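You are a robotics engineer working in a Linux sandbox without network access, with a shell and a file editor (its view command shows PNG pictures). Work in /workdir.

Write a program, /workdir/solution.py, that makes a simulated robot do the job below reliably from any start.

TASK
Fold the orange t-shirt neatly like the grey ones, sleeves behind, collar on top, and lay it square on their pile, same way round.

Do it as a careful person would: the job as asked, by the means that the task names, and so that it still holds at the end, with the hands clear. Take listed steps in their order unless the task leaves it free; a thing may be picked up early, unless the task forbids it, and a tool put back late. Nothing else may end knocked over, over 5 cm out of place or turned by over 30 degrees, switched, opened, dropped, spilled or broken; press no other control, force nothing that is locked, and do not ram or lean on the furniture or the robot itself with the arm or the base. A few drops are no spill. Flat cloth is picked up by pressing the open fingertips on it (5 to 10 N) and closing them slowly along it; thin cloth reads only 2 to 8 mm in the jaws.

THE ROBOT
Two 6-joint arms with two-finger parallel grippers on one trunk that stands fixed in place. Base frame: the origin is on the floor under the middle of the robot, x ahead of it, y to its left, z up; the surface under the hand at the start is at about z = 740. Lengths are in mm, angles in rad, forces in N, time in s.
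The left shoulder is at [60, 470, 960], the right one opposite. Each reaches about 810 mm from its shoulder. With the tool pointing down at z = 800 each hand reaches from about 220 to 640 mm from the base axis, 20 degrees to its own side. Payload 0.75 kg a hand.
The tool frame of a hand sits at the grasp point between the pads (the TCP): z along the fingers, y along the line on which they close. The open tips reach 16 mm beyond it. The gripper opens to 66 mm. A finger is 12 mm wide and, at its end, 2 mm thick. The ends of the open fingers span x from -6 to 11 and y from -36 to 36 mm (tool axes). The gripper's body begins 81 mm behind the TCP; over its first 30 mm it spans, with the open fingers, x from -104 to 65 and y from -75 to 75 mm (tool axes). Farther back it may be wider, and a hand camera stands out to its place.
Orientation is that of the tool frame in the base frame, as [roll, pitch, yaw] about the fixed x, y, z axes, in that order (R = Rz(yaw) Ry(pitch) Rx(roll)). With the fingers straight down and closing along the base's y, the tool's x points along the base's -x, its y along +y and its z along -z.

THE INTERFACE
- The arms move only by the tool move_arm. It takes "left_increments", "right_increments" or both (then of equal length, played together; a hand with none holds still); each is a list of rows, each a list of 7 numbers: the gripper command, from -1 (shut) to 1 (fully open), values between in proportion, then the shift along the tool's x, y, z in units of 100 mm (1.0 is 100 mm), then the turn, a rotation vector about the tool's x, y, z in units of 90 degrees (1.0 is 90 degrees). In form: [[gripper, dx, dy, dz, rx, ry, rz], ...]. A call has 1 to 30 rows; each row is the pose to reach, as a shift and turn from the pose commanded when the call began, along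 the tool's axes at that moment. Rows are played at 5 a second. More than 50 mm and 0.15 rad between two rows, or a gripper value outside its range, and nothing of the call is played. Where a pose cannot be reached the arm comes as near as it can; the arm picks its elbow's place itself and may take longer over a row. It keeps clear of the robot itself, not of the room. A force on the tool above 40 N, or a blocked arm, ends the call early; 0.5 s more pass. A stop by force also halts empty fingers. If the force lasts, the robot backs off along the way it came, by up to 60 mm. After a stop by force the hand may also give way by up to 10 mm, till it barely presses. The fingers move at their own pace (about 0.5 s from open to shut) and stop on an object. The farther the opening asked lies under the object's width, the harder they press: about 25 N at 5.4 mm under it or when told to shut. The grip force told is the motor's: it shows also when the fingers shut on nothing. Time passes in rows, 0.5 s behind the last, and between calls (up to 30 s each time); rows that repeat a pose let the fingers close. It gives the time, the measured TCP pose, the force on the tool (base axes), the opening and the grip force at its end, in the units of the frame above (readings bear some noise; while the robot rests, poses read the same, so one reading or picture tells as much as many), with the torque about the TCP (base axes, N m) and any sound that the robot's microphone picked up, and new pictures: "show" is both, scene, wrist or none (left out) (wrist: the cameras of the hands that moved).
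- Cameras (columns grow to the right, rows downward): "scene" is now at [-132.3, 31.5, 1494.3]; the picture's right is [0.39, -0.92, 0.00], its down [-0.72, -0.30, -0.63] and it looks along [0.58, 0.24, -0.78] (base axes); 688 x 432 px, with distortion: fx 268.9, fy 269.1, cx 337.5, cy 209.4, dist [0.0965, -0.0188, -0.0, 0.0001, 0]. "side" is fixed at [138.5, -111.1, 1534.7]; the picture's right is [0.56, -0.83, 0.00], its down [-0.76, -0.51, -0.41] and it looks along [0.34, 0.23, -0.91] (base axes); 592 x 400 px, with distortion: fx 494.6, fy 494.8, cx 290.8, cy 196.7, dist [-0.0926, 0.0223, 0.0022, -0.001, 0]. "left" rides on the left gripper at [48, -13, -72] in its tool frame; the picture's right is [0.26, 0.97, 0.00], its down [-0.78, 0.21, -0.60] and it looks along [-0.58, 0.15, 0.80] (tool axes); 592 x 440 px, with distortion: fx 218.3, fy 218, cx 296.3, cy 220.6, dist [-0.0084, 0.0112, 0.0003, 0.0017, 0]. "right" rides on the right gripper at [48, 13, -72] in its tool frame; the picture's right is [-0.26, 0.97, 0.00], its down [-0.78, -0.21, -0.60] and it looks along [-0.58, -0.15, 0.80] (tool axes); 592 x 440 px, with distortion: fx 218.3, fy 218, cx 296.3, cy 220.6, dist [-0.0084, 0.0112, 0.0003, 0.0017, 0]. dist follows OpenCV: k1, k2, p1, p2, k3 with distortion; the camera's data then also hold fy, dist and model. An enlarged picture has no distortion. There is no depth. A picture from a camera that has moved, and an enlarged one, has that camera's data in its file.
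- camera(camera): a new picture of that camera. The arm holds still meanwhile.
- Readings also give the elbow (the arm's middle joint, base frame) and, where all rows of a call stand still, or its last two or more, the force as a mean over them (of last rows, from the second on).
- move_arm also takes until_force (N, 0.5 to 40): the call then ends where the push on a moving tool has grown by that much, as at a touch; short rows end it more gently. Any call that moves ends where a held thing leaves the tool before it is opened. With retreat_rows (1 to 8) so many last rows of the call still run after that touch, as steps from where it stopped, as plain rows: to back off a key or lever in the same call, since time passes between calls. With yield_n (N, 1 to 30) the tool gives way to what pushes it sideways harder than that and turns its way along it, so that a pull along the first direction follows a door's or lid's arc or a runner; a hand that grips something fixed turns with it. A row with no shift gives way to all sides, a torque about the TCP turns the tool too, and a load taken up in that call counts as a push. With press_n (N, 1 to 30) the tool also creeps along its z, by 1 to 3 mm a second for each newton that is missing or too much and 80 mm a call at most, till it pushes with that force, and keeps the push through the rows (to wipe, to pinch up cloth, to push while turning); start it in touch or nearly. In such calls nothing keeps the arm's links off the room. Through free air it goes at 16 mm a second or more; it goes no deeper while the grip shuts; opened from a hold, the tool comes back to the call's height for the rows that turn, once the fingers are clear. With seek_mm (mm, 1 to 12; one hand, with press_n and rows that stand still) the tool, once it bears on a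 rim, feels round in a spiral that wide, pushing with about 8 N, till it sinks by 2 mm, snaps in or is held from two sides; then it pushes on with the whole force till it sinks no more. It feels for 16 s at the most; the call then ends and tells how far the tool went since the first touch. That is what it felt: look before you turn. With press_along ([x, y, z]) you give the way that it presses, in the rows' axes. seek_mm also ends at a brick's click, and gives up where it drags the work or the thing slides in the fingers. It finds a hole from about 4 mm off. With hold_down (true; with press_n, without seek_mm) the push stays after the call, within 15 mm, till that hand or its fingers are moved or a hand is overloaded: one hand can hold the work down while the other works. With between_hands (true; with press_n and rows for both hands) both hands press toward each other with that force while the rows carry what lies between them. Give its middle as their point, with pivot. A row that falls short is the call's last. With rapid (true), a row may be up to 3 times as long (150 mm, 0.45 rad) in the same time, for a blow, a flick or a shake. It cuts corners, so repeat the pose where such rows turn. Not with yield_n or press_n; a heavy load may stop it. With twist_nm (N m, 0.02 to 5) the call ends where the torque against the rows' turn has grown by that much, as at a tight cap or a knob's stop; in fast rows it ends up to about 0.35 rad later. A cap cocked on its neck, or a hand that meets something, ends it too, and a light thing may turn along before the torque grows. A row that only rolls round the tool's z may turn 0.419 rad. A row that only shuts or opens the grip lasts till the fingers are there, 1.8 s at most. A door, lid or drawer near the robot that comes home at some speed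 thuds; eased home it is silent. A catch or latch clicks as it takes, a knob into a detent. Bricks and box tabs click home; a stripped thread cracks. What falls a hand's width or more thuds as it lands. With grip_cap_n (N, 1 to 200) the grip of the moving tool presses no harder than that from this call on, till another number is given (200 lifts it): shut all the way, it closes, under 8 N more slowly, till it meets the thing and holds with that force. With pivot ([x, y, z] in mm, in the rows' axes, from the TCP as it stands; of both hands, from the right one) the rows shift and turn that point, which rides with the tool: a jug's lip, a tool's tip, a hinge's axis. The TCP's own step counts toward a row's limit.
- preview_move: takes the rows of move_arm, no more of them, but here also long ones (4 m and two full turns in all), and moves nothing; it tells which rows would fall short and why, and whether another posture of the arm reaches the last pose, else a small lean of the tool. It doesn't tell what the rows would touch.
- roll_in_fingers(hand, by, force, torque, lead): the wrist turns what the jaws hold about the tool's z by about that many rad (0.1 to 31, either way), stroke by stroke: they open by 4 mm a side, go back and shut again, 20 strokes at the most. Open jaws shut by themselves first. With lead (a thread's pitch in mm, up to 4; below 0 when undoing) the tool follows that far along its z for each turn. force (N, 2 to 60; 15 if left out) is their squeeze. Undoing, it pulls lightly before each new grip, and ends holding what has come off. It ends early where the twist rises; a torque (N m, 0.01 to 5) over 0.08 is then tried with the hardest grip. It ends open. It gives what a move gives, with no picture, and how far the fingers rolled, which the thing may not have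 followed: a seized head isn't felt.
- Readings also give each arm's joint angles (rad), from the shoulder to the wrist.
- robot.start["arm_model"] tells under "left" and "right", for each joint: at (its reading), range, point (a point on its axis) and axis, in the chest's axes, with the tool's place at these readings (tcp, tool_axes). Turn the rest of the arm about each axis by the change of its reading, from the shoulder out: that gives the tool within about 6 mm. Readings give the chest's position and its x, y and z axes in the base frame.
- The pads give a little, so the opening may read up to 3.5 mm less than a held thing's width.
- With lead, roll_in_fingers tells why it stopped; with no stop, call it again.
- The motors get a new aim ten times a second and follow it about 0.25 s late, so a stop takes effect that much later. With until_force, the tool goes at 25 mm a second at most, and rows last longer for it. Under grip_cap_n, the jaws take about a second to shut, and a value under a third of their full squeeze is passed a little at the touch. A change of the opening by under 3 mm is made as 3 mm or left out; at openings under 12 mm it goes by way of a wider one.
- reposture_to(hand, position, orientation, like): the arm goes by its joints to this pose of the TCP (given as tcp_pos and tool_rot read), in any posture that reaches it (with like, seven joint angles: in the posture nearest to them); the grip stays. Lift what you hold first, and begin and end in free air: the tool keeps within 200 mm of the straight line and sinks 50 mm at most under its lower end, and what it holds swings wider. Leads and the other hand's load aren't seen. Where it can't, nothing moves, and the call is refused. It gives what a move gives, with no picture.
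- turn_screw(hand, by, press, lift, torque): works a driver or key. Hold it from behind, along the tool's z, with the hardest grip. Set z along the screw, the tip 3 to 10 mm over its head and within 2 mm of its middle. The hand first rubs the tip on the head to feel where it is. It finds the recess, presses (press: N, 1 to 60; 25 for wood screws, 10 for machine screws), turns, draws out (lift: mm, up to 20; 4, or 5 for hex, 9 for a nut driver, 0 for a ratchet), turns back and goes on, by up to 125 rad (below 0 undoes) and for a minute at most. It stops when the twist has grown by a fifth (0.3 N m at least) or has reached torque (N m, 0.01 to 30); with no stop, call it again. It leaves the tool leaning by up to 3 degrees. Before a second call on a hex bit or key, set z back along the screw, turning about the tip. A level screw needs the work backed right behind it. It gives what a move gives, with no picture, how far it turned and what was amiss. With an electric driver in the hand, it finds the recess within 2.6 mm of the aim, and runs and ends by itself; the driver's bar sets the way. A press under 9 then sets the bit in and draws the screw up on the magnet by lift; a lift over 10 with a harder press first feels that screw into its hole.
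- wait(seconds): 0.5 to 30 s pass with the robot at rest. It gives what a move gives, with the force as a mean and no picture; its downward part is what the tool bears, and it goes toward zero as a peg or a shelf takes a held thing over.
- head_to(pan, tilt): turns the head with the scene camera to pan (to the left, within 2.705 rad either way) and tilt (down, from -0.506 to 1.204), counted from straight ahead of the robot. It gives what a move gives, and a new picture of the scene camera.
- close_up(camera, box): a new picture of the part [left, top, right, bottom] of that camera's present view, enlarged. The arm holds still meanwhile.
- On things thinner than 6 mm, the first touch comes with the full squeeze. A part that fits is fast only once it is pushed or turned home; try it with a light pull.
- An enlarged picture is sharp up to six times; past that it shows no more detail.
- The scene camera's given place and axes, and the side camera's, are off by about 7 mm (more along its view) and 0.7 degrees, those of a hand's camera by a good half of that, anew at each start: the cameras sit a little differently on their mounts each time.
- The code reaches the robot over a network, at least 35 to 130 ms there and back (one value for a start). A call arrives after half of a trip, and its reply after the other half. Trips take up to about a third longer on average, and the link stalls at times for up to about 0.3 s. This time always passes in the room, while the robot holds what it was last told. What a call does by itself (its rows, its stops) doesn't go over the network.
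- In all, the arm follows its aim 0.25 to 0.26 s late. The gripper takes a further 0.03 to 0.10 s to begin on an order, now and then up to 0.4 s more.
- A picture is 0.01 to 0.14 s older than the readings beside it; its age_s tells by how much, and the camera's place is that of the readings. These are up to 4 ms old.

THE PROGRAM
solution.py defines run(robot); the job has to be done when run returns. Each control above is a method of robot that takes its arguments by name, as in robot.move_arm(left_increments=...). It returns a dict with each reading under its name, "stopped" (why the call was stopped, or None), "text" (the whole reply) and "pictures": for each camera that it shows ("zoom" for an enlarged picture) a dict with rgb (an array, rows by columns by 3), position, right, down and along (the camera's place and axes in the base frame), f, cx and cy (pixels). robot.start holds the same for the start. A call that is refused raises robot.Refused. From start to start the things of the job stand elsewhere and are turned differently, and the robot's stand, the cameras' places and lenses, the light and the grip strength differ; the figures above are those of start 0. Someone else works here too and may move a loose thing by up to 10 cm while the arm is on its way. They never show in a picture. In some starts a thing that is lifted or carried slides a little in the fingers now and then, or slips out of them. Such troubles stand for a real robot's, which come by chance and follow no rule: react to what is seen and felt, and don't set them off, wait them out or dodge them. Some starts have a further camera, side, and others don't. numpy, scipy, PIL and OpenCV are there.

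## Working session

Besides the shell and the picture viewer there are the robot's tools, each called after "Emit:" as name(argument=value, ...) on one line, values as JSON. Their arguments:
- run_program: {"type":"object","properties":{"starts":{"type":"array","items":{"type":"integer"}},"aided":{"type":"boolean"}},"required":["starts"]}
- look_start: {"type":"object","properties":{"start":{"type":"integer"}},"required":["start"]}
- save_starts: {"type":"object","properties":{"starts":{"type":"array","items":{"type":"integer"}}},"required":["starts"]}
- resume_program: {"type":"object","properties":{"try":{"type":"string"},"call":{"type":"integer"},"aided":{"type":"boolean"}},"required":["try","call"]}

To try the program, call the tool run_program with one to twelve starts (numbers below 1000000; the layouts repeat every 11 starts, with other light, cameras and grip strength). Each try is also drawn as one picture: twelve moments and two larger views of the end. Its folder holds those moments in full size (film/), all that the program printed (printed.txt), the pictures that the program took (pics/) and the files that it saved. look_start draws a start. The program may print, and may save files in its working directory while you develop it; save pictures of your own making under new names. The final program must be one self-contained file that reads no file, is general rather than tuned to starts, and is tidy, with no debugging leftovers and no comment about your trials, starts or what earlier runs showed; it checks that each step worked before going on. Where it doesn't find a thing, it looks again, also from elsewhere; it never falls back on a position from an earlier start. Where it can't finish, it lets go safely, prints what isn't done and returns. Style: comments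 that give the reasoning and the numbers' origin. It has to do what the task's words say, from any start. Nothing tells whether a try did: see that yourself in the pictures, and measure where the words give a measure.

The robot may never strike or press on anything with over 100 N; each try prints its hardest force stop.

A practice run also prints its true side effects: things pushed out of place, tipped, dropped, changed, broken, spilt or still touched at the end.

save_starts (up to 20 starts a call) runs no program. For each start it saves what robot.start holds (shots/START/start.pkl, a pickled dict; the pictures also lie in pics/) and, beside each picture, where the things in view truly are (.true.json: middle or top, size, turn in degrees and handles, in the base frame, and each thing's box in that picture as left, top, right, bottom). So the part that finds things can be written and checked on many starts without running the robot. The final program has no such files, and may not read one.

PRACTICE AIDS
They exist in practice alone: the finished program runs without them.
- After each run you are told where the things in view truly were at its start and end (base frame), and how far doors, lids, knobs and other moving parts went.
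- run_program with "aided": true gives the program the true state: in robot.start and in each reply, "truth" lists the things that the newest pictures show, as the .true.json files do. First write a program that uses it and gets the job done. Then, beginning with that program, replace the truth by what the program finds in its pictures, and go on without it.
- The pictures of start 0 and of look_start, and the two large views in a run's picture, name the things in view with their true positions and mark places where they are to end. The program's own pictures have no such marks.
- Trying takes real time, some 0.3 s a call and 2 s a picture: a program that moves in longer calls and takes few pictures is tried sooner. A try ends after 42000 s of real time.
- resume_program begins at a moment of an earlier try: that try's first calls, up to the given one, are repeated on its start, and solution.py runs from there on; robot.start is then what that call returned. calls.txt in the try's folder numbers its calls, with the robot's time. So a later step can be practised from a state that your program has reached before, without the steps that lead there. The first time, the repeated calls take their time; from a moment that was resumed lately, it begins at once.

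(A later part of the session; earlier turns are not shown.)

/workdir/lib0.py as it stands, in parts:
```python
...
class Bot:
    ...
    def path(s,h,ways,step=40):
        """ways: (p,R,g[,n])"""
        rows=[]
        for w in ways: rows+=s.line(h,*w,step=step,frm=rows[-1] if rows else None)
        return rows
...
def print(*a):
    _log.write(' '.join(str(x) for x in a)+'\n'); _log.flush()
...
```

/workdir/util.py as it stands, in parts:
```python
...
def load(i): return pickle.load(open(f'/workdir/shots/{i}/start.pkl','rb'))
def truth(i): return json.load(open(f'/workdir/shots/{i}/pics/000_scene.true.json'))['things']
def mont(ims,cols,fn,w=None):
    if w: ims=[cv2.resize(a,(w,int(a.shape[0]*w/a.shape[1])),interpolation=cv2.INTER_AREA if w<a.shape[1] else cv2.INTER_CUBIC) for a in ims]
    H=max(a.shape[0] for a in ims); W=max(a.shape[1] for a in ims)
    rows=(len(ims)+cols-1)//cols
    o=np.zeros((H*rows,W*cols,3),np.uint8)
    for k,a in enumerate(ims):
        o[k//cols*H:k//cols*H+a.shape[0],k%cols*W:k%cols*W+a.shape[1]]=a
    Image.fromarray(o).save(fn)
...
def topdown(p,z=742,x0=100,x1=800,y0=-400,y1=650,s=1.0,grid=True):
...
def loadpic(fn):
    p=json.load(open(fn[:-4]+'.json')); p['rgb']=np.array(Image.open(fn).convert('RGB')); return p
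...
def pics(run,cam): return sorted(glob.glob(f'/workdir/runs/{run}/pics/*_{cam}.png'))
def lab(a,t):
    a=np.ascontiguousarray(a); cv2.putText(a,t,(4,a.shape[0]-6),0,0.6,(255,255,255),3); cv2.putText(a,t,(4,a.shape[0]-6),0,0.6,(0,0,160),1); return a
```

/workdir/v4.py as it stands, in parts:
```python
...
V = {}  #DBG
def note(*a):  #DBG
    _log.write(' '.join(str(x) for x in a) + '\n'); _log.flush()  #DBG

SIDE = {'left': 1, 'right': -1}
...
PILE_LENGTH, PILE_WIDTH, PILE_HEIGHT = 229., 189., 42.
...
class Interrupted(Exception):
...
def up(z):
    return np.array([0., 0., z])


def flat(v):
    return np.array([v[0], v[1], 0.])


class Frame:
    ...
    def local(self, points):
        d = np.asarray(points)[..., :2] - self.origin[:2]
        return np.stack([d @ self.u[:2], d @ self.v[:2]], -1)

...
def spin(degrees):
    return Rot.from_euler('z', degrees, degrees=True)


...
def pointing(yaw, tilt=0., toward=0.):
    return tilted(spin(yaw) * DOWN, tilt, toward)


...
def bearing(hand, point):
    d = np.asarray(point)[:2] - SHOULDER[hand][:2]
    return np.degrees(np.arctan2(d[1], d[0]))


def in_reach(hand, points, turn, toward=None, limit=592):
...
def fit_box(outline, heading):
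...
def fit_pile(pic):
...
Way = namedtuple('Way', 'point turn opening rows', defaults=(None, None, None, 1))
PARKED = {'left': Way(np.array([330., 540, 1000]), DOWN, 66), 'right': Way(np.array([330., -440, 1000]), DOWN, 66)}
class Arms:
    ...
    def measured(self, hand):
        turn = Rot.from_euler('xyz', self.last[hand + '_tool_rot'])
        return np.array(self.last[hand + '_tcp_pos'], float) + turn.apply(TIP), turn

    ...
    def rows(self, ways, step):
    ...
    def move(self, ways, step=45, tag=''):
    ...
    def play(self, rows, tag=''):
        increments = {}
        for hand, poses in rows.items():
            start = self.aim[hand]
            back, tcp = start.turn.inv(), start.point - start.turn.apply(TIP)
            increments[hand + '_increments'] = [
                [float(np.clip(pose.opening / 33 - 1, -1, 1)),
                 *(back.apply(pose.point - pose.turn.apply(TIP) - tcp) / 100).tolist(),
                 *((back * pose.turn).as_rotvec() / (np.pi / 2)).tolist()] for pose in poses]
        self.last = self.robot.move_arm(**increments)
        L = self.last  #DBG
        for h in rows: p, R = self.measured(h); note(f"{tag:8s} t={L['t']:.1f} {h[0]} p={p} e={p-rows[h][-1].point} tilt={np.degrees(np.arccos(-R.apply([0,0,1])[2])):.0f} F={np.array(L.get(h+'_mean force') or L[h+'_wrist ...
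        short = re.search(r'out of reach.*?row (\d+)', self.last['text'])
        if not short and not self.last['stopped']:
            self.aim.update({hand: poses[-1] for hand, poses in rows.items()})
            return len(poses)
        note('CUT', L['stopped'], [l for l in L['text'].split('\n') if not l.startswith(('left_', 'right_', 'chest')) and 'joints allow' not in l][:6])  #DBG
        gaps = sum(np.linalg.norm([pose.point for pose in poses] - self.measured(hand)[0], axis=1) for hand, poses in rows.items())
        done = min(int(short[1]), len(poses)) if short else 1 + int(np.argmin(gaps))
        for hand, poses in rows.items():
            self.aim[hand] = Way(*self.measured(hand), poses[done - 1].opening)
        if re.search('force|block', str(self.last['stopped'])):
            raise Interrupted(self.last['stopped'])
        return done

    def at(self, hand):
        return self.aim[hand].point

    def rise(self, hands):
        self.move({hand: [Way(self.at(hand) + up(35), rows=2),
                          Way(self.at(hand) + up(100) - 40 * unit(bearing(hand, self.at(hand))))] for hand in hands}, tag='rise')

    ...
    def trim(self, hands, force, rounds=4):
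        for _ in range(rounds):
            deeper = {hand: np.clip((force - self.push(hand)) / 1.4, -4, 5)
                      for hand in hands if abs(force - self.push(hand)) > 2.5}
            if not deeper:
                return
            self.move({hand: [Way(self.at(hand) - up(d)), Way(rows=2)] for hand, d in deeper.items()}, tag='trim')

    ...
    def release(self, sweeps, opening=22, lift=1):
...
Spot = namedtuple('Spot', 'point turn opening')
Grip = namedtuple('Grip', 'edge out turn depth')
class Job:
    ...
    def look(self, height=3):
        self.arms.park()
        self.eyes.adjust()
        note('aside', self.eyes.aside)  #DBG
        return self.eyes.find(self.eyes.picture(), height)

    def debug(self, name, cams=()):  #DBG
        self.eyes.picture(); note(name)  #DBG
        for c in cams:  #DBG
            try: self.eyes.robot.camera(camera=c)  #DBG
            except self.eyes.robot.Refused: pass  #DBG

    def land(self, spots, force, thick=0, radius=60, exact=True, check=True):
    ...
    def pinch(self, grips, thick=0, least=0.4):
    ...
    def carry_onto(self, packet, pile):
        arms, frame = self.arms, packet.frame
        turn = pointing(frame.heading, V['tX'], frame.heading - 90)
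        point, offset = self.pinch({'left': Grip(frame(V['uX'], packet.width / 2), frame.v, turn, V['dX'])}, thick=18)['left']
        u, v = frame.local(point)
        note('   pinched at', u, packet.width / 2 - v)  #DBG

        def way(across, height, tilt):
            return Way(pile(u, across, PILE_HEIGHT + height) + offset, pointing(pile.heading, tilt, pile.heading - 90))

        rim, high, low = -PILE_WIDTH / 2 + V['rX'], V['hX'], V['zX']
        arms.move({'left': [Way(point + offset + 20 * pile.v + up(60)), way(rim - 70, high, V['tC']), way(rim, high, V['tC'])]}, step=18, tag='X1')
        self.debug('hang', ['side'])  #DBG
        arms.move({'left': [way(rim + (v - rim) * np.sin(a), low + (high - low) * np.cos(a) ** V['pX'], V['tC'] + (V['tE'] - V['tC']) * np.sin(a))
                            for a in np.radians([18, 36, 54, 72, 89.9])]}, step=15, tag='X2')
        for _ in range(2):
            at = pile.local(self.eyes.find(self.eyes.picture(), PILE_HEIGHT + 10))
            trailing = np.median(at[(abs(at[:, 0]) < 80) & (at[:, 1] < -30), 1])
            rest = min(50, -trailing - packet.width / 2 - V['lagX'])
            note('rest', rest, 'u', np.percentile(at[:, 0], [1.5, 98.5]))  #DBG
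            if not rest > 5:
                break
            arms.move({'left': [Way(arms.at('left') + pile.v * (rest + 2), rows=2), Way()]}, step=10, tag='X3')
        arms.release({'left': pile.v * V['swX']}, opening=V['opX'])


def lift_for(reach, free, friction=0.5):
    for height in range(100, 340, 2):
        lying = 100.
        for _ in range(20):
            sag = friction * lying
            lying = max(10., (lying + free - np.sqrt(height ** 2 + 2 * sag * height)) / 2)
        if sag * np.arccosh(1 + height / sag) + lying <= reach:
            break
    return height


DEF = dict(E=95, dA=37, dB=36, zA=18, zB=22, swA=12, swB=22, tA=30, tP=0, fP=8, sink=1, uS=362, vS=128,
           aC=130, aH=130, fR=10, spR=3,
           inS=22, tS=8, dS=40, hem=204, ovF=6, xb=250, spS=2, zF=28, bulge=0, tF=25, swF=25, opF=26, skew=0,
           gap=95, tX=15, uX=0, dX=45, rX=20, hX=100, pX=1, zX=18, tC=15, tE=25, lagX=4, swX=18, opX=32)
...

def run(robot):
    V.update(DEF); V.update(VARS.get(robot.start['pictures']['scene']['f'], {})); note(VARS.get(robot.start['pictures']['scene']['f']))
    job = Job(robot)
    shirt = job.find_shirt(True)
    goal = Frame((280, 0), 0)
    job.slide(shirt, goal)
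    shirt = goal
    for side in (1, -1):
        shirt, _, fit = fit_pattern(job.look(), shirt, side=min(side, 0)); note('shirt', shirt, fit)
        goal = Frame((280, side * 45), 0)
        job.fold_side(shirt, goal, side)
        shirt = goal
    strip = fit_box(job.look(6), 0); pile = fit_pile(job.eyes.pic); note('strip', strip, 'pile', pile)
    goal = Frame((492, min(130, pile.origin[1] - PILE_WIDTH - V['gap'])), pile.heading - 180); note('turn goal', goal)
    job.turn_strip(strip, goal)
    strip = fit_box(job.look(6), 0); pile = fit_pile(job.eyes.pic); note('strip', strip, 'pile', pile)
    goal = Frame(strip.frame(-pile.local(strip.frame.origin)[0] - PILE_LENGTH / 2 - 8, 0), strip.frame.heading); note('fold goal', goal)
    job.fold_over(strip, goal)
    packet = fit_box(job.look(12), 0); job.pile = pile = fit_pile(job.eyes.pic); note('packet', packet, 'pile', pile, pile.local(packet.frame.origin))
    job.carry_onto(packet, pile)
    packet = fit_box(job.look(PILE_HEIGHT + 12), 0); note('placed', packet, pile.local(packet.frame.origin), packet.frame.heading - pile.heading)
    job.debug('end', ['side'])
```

View /workdir/tmp/o2.png

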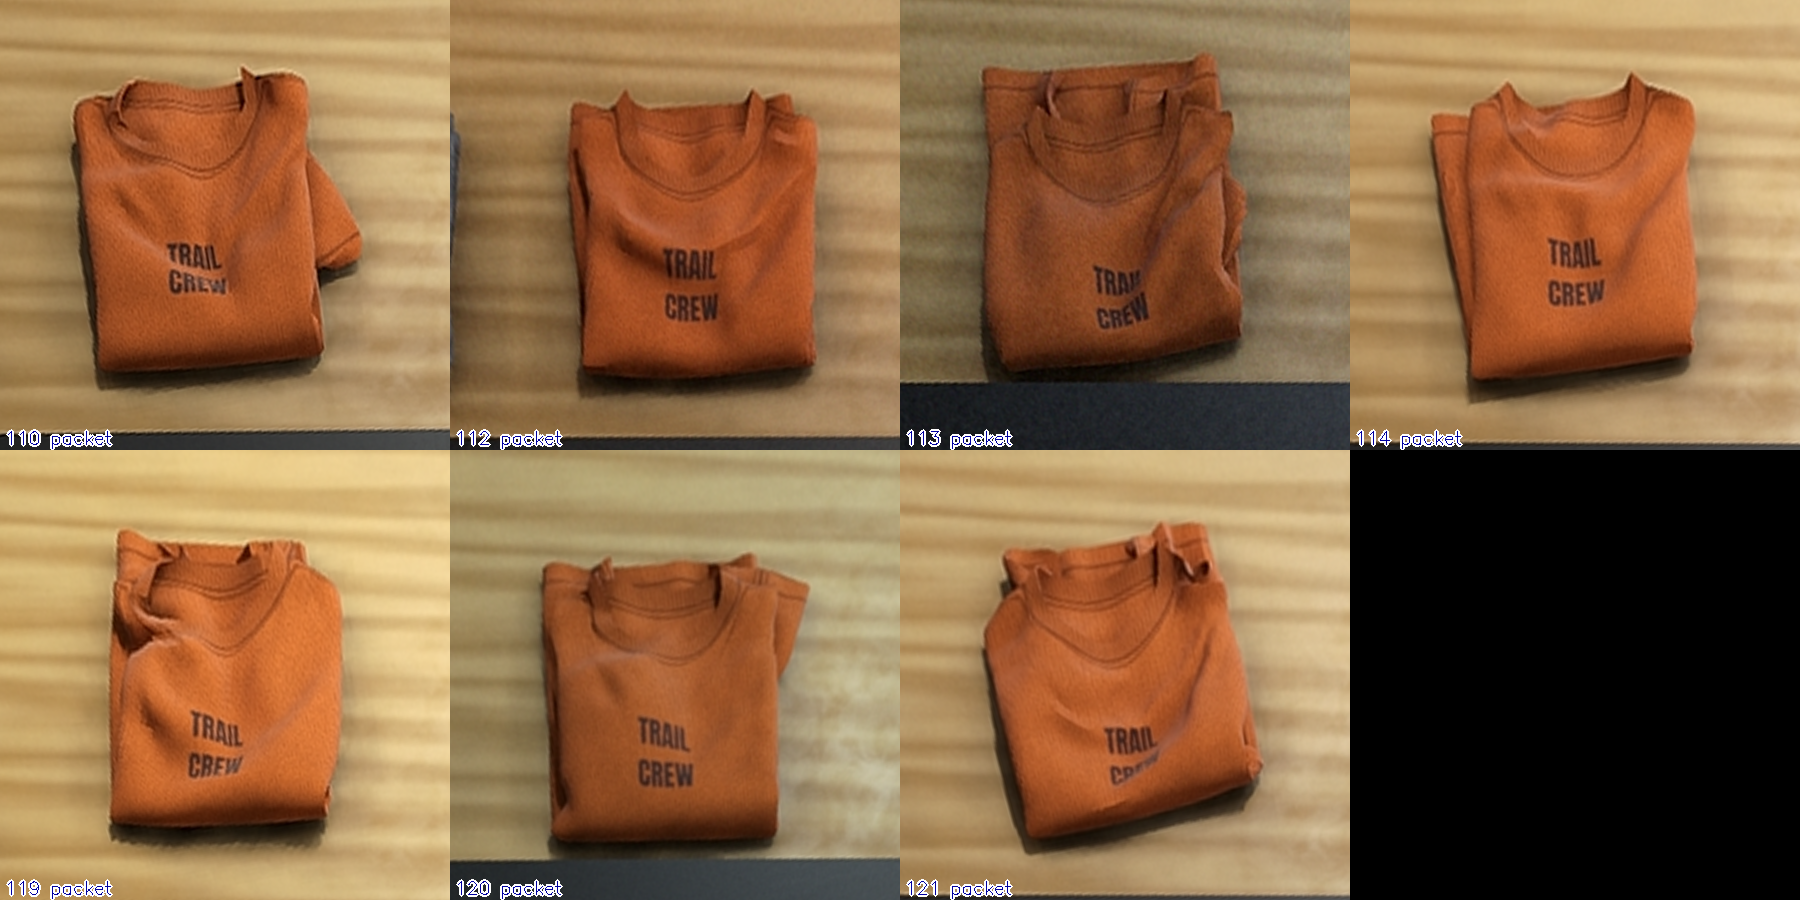

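View /workdir/tmp/o3.png

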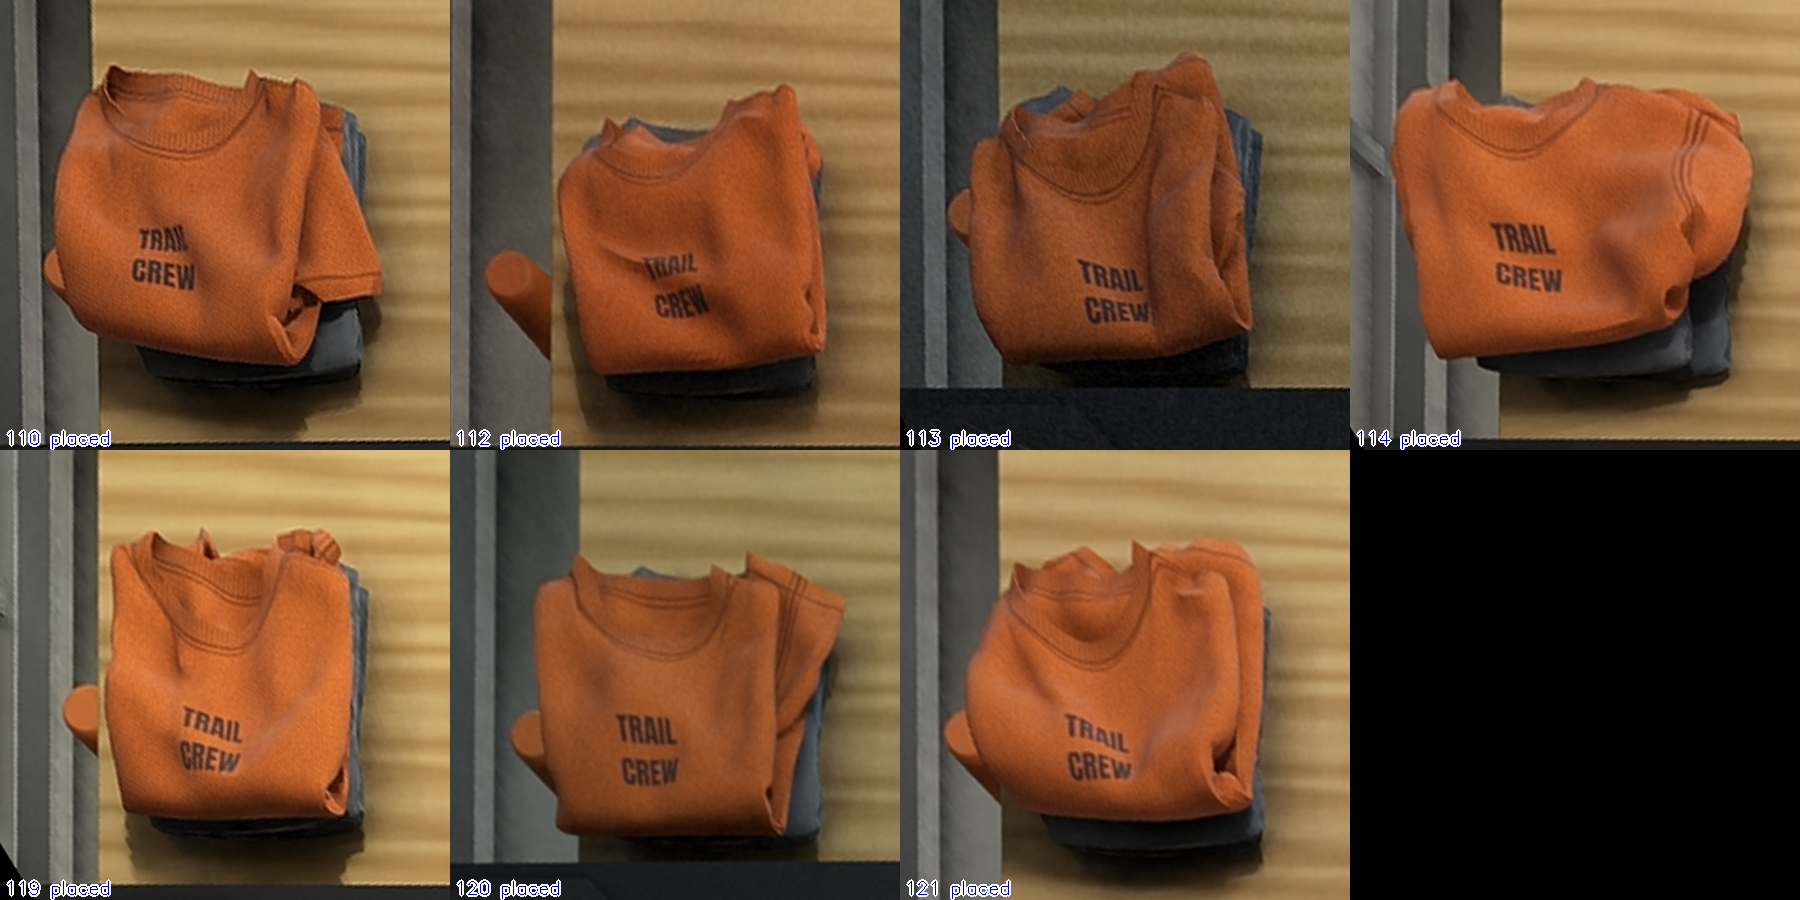

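```bash
cd /workdir; grep -h "^CUT" runs/011_*/log.txt | cut -c1-420 | sort | uniq | shuf -n 12 --random-source=v4.py; sed -n 100,112p runs/011_start112/calls.txt | cut -c1-200; cat fake.py | head -70; python3 - <<'E'
from util import *
ims=[]
for s in range(110,121):
    p=loadpic(pics(f'011_start{s}','scene')[1]); ims.append(lab(topdown(p,x0=100,x1=1100,y0=-500,y1=750,s=0.36),str(s)))
mont(ims,4,'tmp/o.png')
print(load(110)['arm_model']['left'])
E
```

```text
CUT None ['t: 72.0', "right hand out of reach, approached as far as the arm can: row 1 (row 1: the arm would meet the robot's body; short by 6.0 mm and 0.0 rad)", 'head pan, tilt: [0.199, 0.949]']
CUT None ['t: 12.8', 'right hand out of reach, approached as far as the arm can: row 7 (row 7: joint 2 at its end (1 is at the shoulder); short by 11.0 mm and 0.0 rad)', 'head pan, tilt: [0.201, 0.949]']
CUT None ['t: 131.8', 'right hand out of reach, approached as far as the arm can: row 18 (row 18: joint 2 at its end (1 is at the shoulder); short by 17.0 mm and 0.087 rad)', 'head pan, tilt: [0.202, 0.949]']
CUT None ['t: 33.5', "right hand out of reach, approached as far as the arm can: row 1 (row 1: the arm would meet the robot's body; short by 4.0 mm and 0.0 rad)", 'head pan, tilt: [0.199, 0.949]']
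CUT None ['t: 27.0', "right hand out of reach, approached as far as the arm can: row 1 (row 1: the arm would meet the robot's body; short by 18.0 mm and 0.035 rad)", 'head pan, tilt: [0.202, 0.951]']
CUT None ['t: 27.7', "right hand out of reach, approached as far as the arm can: row 1 (row 1: the arm would meet the robot's body; short by 44.0 mm and 0.0 rad)", 'head pan, tilt: [0.199, 0.949]']
CUT None ['t: 38.6', "right hand out of reach, approached as far as the arm can: row 1 (row 1: the arm would meet the robot's body; short by 10.0 mm and 0.0 rad)", 'head pan, tilt: [0.202, 0.949]']
CUT None ['t: 83.2', 'right hand out of reach, approached as far as the arm can: row 1 (row 1: joint 2 at its end (1 is at the shoulder); short by 5.0 mm and 0.0 rad)', 'head pan, tilt: [0.202, 0.948]']
CUT None ['t: 31.6', "right hand out of reach, approached as far as the arm can: row 1 (row 1: the arm would meet the robot's body; short by 5.0 mm and 0.0 rad)", 'head pan, tilt: [0.202, 0.951]']
CUT None ['t: 101.3', "left hand out of reach, approached as far as the arm can: row 1 (row 1: the arm can't take that pose from this posture; short by 16.0 mm and 0.0 rad)", 'head pan, tilt: [0.202, 0.951]']
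CUT None ['t: 63.3', "right hand out of reach, approached as far as the arm can: row 1 (row 1: the arm would meet the robot's body; short by 36.0 mm and 0.0 rad)", 'head pan, tilt: [0.199, 0.949]']
CUT None ['t: 32.3', "right hand out of reach, approached as far as the arm can: row 1 (row 1: the arm would meet the robot's body; short by 4.0 mm and 0.0 rad)", 'head pan, tilt: [0.202, 0.951]']
100 170.7 s move_arm
101 170.8 s close_up
102 174.3 s move_arm
103 176.0 s move_arm
104 176.0 s close_up
105 176.3 s close_up
106 176.4 s camera
"""dry run of the motion code: ideal arms, canned vision"""
import sys,os,importlib,numpy as np
os.chdir('/workdir/tmp'); sys.path.insert(0,'/workdir')
from util import load,truth
from scipy.spatial.transform import Rotation as Rot
class Fake:
    class Refused(Exception): pass
    def __init__(s,i):
        s.start=load(i); s.start['truth']=truth(i); s.st=dict(s.start); s.t=0
    def move_arm(s,**k):
        for h in('left','right'):
            rows=k.get(h+'_increments')
            if not rows: continue
            assert len(rows)<=30
            p=np.array(s.st[h+'_tcp_pos']); R=Rot.from_euler('xyz',s.st[h+'_tool_rot']); a=np.zeros(3); A=Rot.identity()
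            for r in rows:
                q=np.array(r[1:4])*100; Q=Rot.from_rotvec(np.array(r[4:])*np.pi/2)
                assert np.linalg.norm(q-a)<=50 and (Q*A.inv()).magnitude()<=0.15,(h,np.linalg.norm(q-a),(Q*A.inv()).magnitude())
                a,A=q,Q
            s.st[h+'_tcp_pos']=list(p+R.apply(a)); s.st[h+'_tool_rot']=list((R*A).as_euler('xyz')); s.st[h+'_width']=max(2,(rows[-1][0]+1)*33)
            s.st[h+'_mean force']=[0,0,7.]; n=len(rows)
        s.st['t']+=n*.2+.7; s.st['stopped']=None; s.st['text']=''
        return dict(s.st)
    def head_to(s,**k): return dict(s.st)
    def camera(s,camera): return dict(s.st)
    def close_up(s,**k): return dict(s.st,pictures={'zoom':s.start['pictures']['scene']})
if __name__=='__main__':
    import v2; from v2 import *
    for i in (10,21,32,9,2):
        boxes=iter([(Frame(278,-45,0),428,185),(Frame(465,-45,0),215,185),(Frame(565,70,180),215,185),(Frame(345,90,3),215,185)])
        def fb(C,th,T=truth(i)):
            try: return next(boxes)
            except StopIteration:
                pile=T[1]; Pc=Frame(*pile['centre'][:2],pile['yaw']+90); k=VARS[load(i)['pictures']['scene']['f']]['kind']
                g={'X':Pc(0,-189-50),'Y':Pc(229+45,0),'D':Pc(235,-195)}[k]
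                return Frame(g[0]-107,g[1],Pc.th),215,185
        v2.fit_box=fb; v2.hand_offset=lambda *a:np.zeros(3)
        v2.fit_pattern=lambda C,F,side=0,scale=False:(Frame(215,-10,3) if scale else F if side else Frame(280,-10,0),1,1)
        out=[]; v2.note=lambda *a:out.append(' '.join(map(str,a)))
        r=Fake(i); v2.run(r); print(i,r.st['t'],[o for o in out if 'STRETCH' in o or 'OUT' in o])
{'at': [0.70127, 0.09407, 0.0, 1.49383, 0.00244, 1.5687, 0.69761], 'range': [[-3.05433, 3.05433], [-1.81514, 1.22173], [0.0, 0.0], [0.03491, 3.10669], [-3.05433, 3.05433], [-1.8326, 2.19911], [-3.05433, 3.05433]], 'point': [[60.0, 470.0, -48.0], [60.0, 470.0, 0.0], [60.0, 470.0, 0.0], [126.8, 413.6, 293.1], [279.6, 284.5, 289.6], [356.0, 220.0, 287.9], [354.6, 220.8, 183.2]], 'axis': [[0.0, 0.0, -1.0], [0.6453, 0.764, 0.0], [0.0, 0.0, 0.0], [0.6453, 0.764, 0.0], [-0.7639, 0.6452, 0.0172], [0.6452, 0.764, -0.0024], [0.0132, -0.0079, 0.9999]], 'slides': [False, False, False, False, False, False, False], 'tcp': [353.4, 221.6, 88.2], 'tool_axes': [[-0.9999, 0.0029, 0.0124], [0.003, 1.0, 0.0079], [-0.0124, 0.0079, -0.9999]]}
```

View /workdir/tmp/o.png

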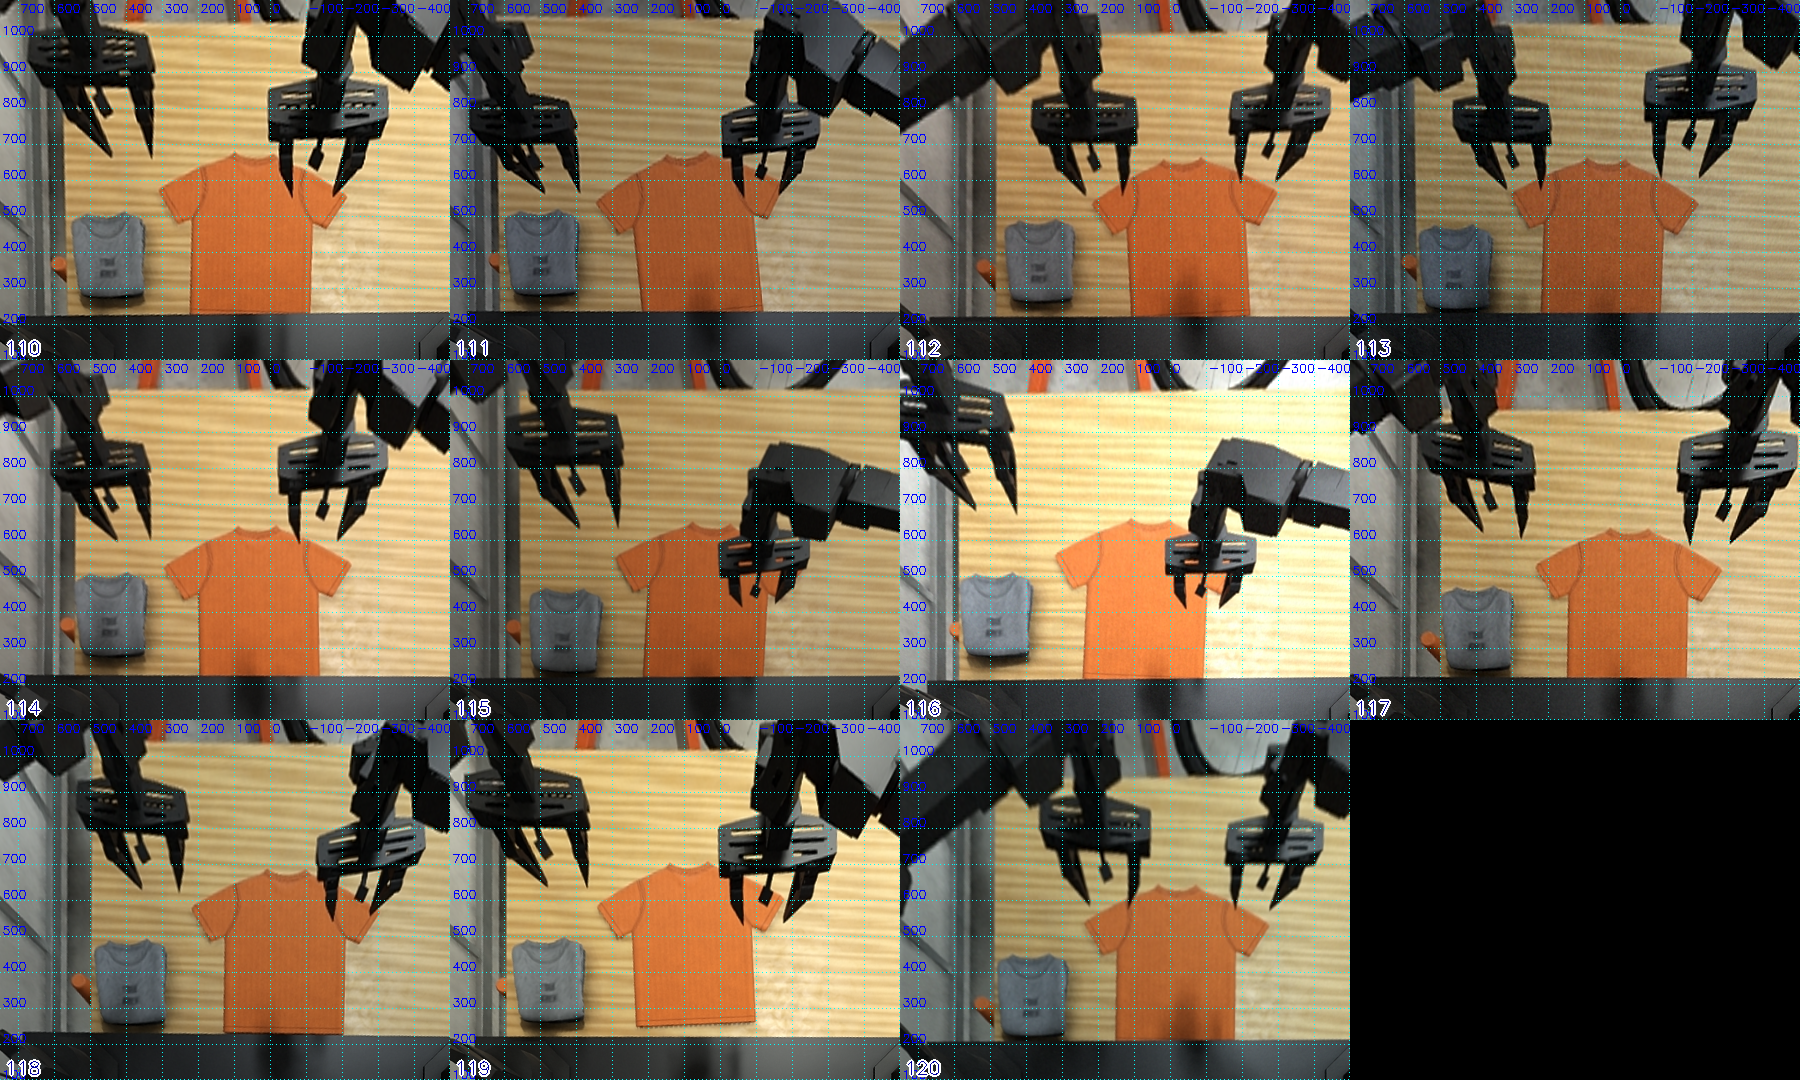

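```bash
cd /workdir; sed -n 78,92p runs/011_start112/calls.txt; grep -h "^CUT" runs/011_*/log.txt | grep -v "out of reach" | cut -c1-520 | head -4
cp v4.py v5.py
python3 - <<'E'
s=open('/workdir/v5.py').read()
old=s[s.index("        short = re.search(r'out of reach"):s.index("    def at(self, hand):")]
new='''        short = {hand: re.search(hand + r' hand out of reach.*?row (\\d+)', self.last['text']) for hand in rows}
        if any(short.values()) or self.last['stopped']: note('CUT', L['stopped'], [l for l in L['text'].split('\\n') if not l.startswith(('left_', 'right_', 'chest', 'head', 't:')) and 'joints allow' not in l][:6])  #DBG
        if self.last['stopped'] and not any(short.values()):
            for hand in SIDE:
                self.aim[hand] = Way(*self.measured(hand), rows[hand][0].opening if hand in rows else self.aim[hand].opening)
            raise Interrupted(self.last['stopped'])
        done = min([len(poses)] + [int(match[1]) for match in short.values() if match])
        for hand, poses in rows.items():
            self.aim[hand] = Way(*self.measured(hand), poses[done - 1].opening) if short[hand] else poses[done - 1]
        return done

'''
s=s.replace(old,new)
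s=s[:s.index("def run(robot):")]
s=s.replace('''def lift_for(''','''    def shift(self, packet, path, heading):
        arms = self.arms
        start = packet.frame(V['uM'], 0)
        turn = in_reach('left', [start] + path, pointing(packet.frame.heading + V['yawM']), bearing('left', path[0]), limit=580)
        self.land({'left': Spot(start, turn, V['opM'])}, V['fM'], thick=16, radius=0)
        for k, point in enumerate(path):
            last = k == len(path) - 1
            arms.move({'left': [Way(arms.at('left') + flat(point - arms.measured('left')[0]) * 1.03,
                                    spin((heading - packet.frame.heading) * last) * turn), Way(rows=2)]}, step=14, tag='shift')
            if not last:
                arms.trim(['left'], V['fM'], 2)
        arms.rise(['left'])

    def draw_onto(self, packet, pile):
        arms, frame = self.arms, packet.frame
        turn = pointing(frame.heading - 90, V['tY'], frame.heading)
        point, offset = self.pinch({'left': Grip(frame(-packet.length / 2, 0), -frame.u, turn, V['dY'])}, thick=18)['left']
        u, v = frame.local(point)
        note('   pinched at', u + packet.length / 2, v)  #DBG

        def way(along, height, tilt):
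            return Way(pile(along, v, PILE_HEIGHT + height) + offset, pointing(pile.heading - 90, tilt, pile.heading))

        rim, high, low = PILE_LENGTH / 2 - V['rY'], V['hY'], V['zY']
        arms.move({'left': [Way(point + offset - 15 * pile.u + up(55)), way(rim + 45, high, V['tC']), way(rim, high, V['tC'])]}, step=15, tag='Y1')
        self.debug('hang', ['side'])  #DBG
        u += V['ovY']
        arms.move({'left': [way(rim + (u - rim) * np.sin(a), low + (high - low) * np.cos(a) ** V['pY'], V['tC'] + (V['tE'] - V['tC']) * np.sin(a))
                            for a in np.radians([18, 36, 54, 72, 89.9])]}, step=15, tag='Y2')
        self.debug('there', ['side'])  #DBG
        arms.release({'left': -pile.u * V['swY']}, opening=V['opY'])


def lift_for(''').replace("opening=V['opX'])\n\n\n    def shift","opening=V['opX'])\n\n    def shift")
open('/workdir/v5.py','w').write(s)
E
cat > x1.py <<'E'

V.update(DEF); V.update(uM=0, yawM=0, opM=66, fM=7, tY=10, dY=42, rY=10, hY=60, zY=18, ovY=0, pY=1, tC=15, tE=10, swY=15, opY=32)
def resume(robot, scale, aside):
    job = Job(robot); job.arms.aim = dict(PARKED)
    job.eyes.along = (np.array(job.eyes.whole['position']) - [440, 0, 741]) * (1 / scale - 1); job.eyes.aside = np.array(aside + [0.]); job.eyes.sightings = [job.eyes.aside] * 5
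    return job
def finish(job, pile):
    packet = fit_box(job.look(PILE_HEIGHT + 12), 0); note('placed', packet, pile.local(packet.frame.origin), packet.frame.heading - pile.heading)
    job.debug('end', ['side'])
    job.arms.move({'left': [Way(pile(45, 0, 215), pointing(0, 0, 0), 66)]}); job.debug('over', ['left'])
E
cat > x2.py <<'E'
def run(robot):
    job = resume(robot, 0.9916, [5.2, 12.2])
    packet = fit_box(job.look(12), 0); job.pile = pile = fit_pile(job.eyes.pic); note('packet', packet, 'pile', pile, pile.local(packet.frame.origin))
    job.shift(packet, [pile(275, -215), pile(285, 0)], pile.heading)
    packet = fit_box(job.look(12), 0); note('shifted', packet, pile.local(packet.frame.origin))
    job.draw_onto(packet, pile)
    finish(job, pile)
E
cat v5.py x1.py x2.py > solution.py; python3 -c "import ast;ast.parse(open('/workdir/solution.py').read())"
```

```text
78 134.0 s camera
79 134.1 s camera
80 137.6 s move_arm
81 141.0 s move_arm
82 144.8 s move_arm
83 144.9 s close_up
84 147.9 s move_arm
85 151.2 s move_arm
86 151.3 s close_up
87 154.9 s move_arm
88 155.0 s close_up
89 155.3 s camera
90 156.2 s move_arm
91 157.8 s move_arm
92 159.0 s move_arm
CUT stopped in row 1 (right hand): the force on the tool passed its limit at 40 N (the readings are from after the stop); the commanded pose is now the measured one ['t: 150.8', 'head pan, tilt: [0.202, 0.949]', 'stops so far: 1, the hardest at 40 N', 'stopped in row 1 (right hand): the force on the tool passed its limit at 40 N (the readings are from after the stop); the commanded pose is now the measured one']
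CUT stopped in row 5 (left hand): the force on the tool passed its limit at 40 N (the readings are from after the stop); the commanded pose is now the measured one ['t: 59.4', 'head pan, tilt: [0.202, 0.949]', 'stops so far: 1, the hardest at 40 N', 'stopped in row 5 (left hand): the force on the tool passed its limit at 40 N (the readings are from after the stop); the commanded pose is now the measured one']
CUT stopped in row 4 (left hand): the force on the tool passed its limit at 48 N (the readings are from after the stop); the commanded pose is now the measured one ['t: 116.2', 'head pan, tilt: [0.202, 0.948]', 'stops so far: 1, the hardest at 48 N', 'stopped in row 4 (left hand): the force on the tool passed its limit at 48 N (the readings are from after the stop); the commanded pose is now the measured one']
```

Emit:
resume_program(try="011_start112", call=85, aided=true)

```text
start 112: the program ran to its end; ended at 198 s after 33 calls; force stops 0; side effects: none; picture: runs/012_start112/film.png
truly, at the start (base frame, mm): orange t-shirt middle [445.0, -40.0, 742.0], its own corners (two of the hem, then the upper outer ends) [[223.0, -219.0, 742.0], [205.0, 114.0, 742.0], [546.0, 219.0, 743.0], [574.0, -285.0, 743.0]], the middle of its top edge [648.0, -28.0, 742.0], 100% lying open; folded grey t-shirt middle [362.0, 358.0, 771.0], turned -88.0 degrees; folded grey t-shirt middle [373.0, 363.0, 750.0], turned -90.0 degrees
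truly, at the end (base frame, mm): orange t-shirt middle [370.0, 352.0, 795.0], its own corners (two of the hem, then the upper outer ends) [[472.0, 393.0, 792.0], [478.0, 342.0, 798.0], [361.0, 359.0, 800.0], [355.0, 427.0, 792.0]], the middle of its top edge [463.0, 360.0, 790.0], 27% lying open; folded grey t-shirt middle [362.0, 358.0, 771.0], turned -88.0 degrees; folded grey t-shirt middle [373.0, 363.0, 750.0], turned -90.0 degrees
```

```bash
cd /workdir; cut -c1-230 runs/012_start112/log.txt | grep -v "TRUTH folded"; cat > x9.py <<'E'
import sys
from util import *
run=sys.argv[1]; T=truth(int(run.split('start')[1]))[1]['centre']; ims=[]
Z=pics(run,'zoom'); n=int(sys.argv[2]) if len(sys.argv)>2 else 8
for f in Z[-n:]:
    ims.append(lab(topdown(loadpic(f),z=770,x0=180,x1=830,y0=-50,y1=600,s=0.69,grid=False),f[-12:-4]))
for f in pics(run,'side')[-3:]: 
    a=loadpic(f); ims.append(lab(topdown(a,z=790,x0=T[0]-170,x1=T[0]+330,y0=T[1]-250,y1=T[1]+250,s=0.9,grid=False),f[-12:-4]))
ims.append(lab(topdown(loadpic(pics(run,'left')[-1]),z=800,x0=T[0]-170,x1=T[0]+170,y0=T[1]-170,y1=T[1]+170,s=1.32,grid=False),'left'))
mont(ims,4,'tmp/o.png')
E
python3 x9.py 012_start112
```

```text
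aside [ 5.2 12.2  0. ]
ZOOM
TRUTH orange t-sh {'centre': [362.0, 88.0, 754.0], 'corners': [[265.0, 170.0, 765.0], [276.0, -7.0, 748.0], [479.0, 14.0, 753.0], [473.0, 183.0, 743.0]], 'top_z': 784.0, 'neck': [459.0, 92.0, 758.0]}
packet F(372,94,1.7) 225x186 pile F(357,362,2.7) [   2.2 -267.6]
above    t=156.5 l p=[375.2  93.  788.5] e=[ 3.3 -1.3  4.6] tilt=22 F=[ 1.1 -0.2  2.6] w=65.8 ff=0.1
ZOOM
TRUTH orange t-sh {'centre': [362.0, 88.0, 754.0], 'corners': [[265.0, 170.0, 765.0], [276.0, -7.0, 748.0], [479.0, 14.0, 753.0], [473.0, 183.0, 743.0]], 'top_z': 784.0, 'neck': [459.0, 92.0, 758.0]}
   changed 843
level    t=157.6 l p=[375.4  92.9 782.8] e=[ 5.4 -2.2  5.6] tilt=23 F=[ 0.5 -0.5  2.2] w=65.8 ff=0.0
press    t=159.2 l p=[375.3  92.4 756.8] e=[ 5.4 -2.7  8.9] tilt=23 F=[-0.6  1.1  7.3] w=65.8 ff=0.1
shift    t=164.4 l p=[641.1 151.6 756. ] e=[ -3.5 -12.8   8.1] tilt=23 F=[-11.5   4.2   7.2] w=65.8 ff=0.0
shift    t=168.8 l p=[650.9 372.7 755.2] e=[  5.5 -21.6   7.2] tilt=23 F=[ 5.8 -3.7  7.8] w=65.2 ff=0.0
rise     t=170.2 l p=[607.3 393.7 836.6] e=[  1.6  -5.7 -11.3] tilt=22 F=[ 8.2 -1.5 -3. ] w=65.8 ff=0.0
park     t=172.4 l p=[332.9 537.2 995.9] e=[ 2.9 -2.8 -4.1] tilt=1 F=[5.4 1.1 0.9] w=65.8 ff=0.0
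aside [ 5.2 12.2  0. ]
ZOOM
TRUTH orange t-sh {'centre': [621.0, 385.0, 754.0], 'corners': [[503.0, 334.0, 748.0], [697.0, 269.0, 753.0], [763.0, 425.0, 743.0], [566.0, 500.0, 764.0]], 'top_z': 778.0, 'neck': [710.0, 349.0, 756.0]}
shifted F(625,387,-21.5) 234x196 [269.   13.3]
above    t=176.7 l p=[528.9 425.  785.9] e=[ 3.8 -1.8  3.2] tilt=11 F=[0.8 0.3 2.4] w=65.8 ff=0.1
ZOOM
TRUTH orange t-sh {'centre': [621.0, 385.0, 754.0], 'corners': [[503.0, 334.0, 748.0], [697.0, 269.0, 753.0], [763.0, 425.0, 743.0], [566.0, 500.0, 764.0]], 'top_z': 778.0, 'neck': [710.0, 349.0, 756.0]}
   changed 30
   offset left [10. -7.  0.] 0.999 10758
level    t=177.9 l p=[529.3 419.1 776.2] e=[-3.5 -1.8 -0.6] tilt=10 F=[-5.3  0.9  1.8] w=65.8 ff=0.1
press    t=179.5 l p=[531.4 419.2 747.1] e=[-1.4 -1.6  0.9] tilt=10 F=[-3.8  0.8  2.5] w=65.8 ff=0.1
trim     t=180.7 l p=[531.5 419.2 746.1] e=[-1.4 -1.6  3.8] tilt=10 F=[-7.9  1.3  9.7] w=66.1 ff=0.2
   offset left [  9. -14.   0.] 0.996 10078
   miss left [ 2.6 -6.4  0. ]
pinch    t=183.8 l p=[562.5 406.5 767.9] e=[ -3.4  -1.4 -11.7] tilt=9 F=[ 6.4 -0.5 -3.3] w=3.5 ff=29.6
   pinched at 37.19931664012894 5.024482571462468
Y1       t=186.6 l p=[470.2 356.1 836.8] e=[-0.1 -1.3 -6.2] tilt=14 F=[ 6.6 -1.1 -2.4] w=3.5 ff=29.3
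ZOOM
TRUTH orange t-sh {'centre': [521.0, 361.0, 781.0], 'corners': [[446.0, 435.0, 826.0], [440.0, 276.0, 820.0], [624.0, 283.0, 752.0], [621.0, 455.0, 742.0]], 'top_z': 858.0, 'neck': [606.0, 363.0, 756.0]}
hang
Y2       t=190.4 l p=[290.7 344.8 806. ] e=[ 4.5 -4.   4.9] tilt=11 F=[ 1.  -1.3  2.9] w=3.5 ff=30.0
ZOOM
TRUTH orange t-sh {'centre': [370.0, 352.0, 796.0], 'corners': [[274.0, 424.0, 808.0], [285.0, 260.0, 789.0], [497.0, 286.0, 782.0], [481.0, 453.0, 793.0]], 'top_z': 827.0, 'neck': [463.0, 360.0, 789.0]}
there
release  t=193.2 l p=[259.9 349.4 955.2] e=[ 0.9  1.9 -5.8] tilt=10 F=[ 0.3  0.5 -3.5] w=32.5 ff=0.0
park     t=196.0 l p=[327.  536.7 995.7] e=[-3.  -3.3 -4.3] tilt=1 F=[-3.6 -1.  -2.8] w=65.5 ff=0.2
aside [ 5.2 12.2  0. ]
ZOOM
TRUTH orange t-sh {'centre': [370.0, 352.0, 795.0], 'corners': [[268.0, 425.0, 803.0], [285.0, 260.0, 787.0], [497.0, 286.0, 781.0], [480.0, 454.0, 792.0]], 'top_z': 818.0, 'neck': [463.0, 360.0, 790.0]}
placed F(382,359,3.7) 218x182 [24.8 -3.6] 0.9993824710892105
ZOOM
TRUTH orange t-sh {'centre': [370.0, 352.0, 795.0], 'corners': [[268.0, 425.0, 803.0], [285.0, 260.0, 787.0], [497.0, 286.0, 781.0], [480.0, 454.0, 792.0]], 'top_z': 818.0, 'neck': [463.0, 360.0, 790.0]}
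end
         t=198.0 l p=[397.6 364.8 956.6] e=[-4.5  1.2  0.6] tilt=1 F=[-4.8  2.6  0.2] w=65.5 ff=0.0
ZOOM
TRUTH orange t-sh {'centre': [370.0, 352.0, 795.0], 'corners': [[268.0, 425.0, 803.0], [285.0, 260.0, 787.0], [497.0, 286.0, 781.0], [480.0, 454.0, 792.0]], 'top_z': 818.0, 'neck': [463.0, 360.0, 790.0]}
over
```

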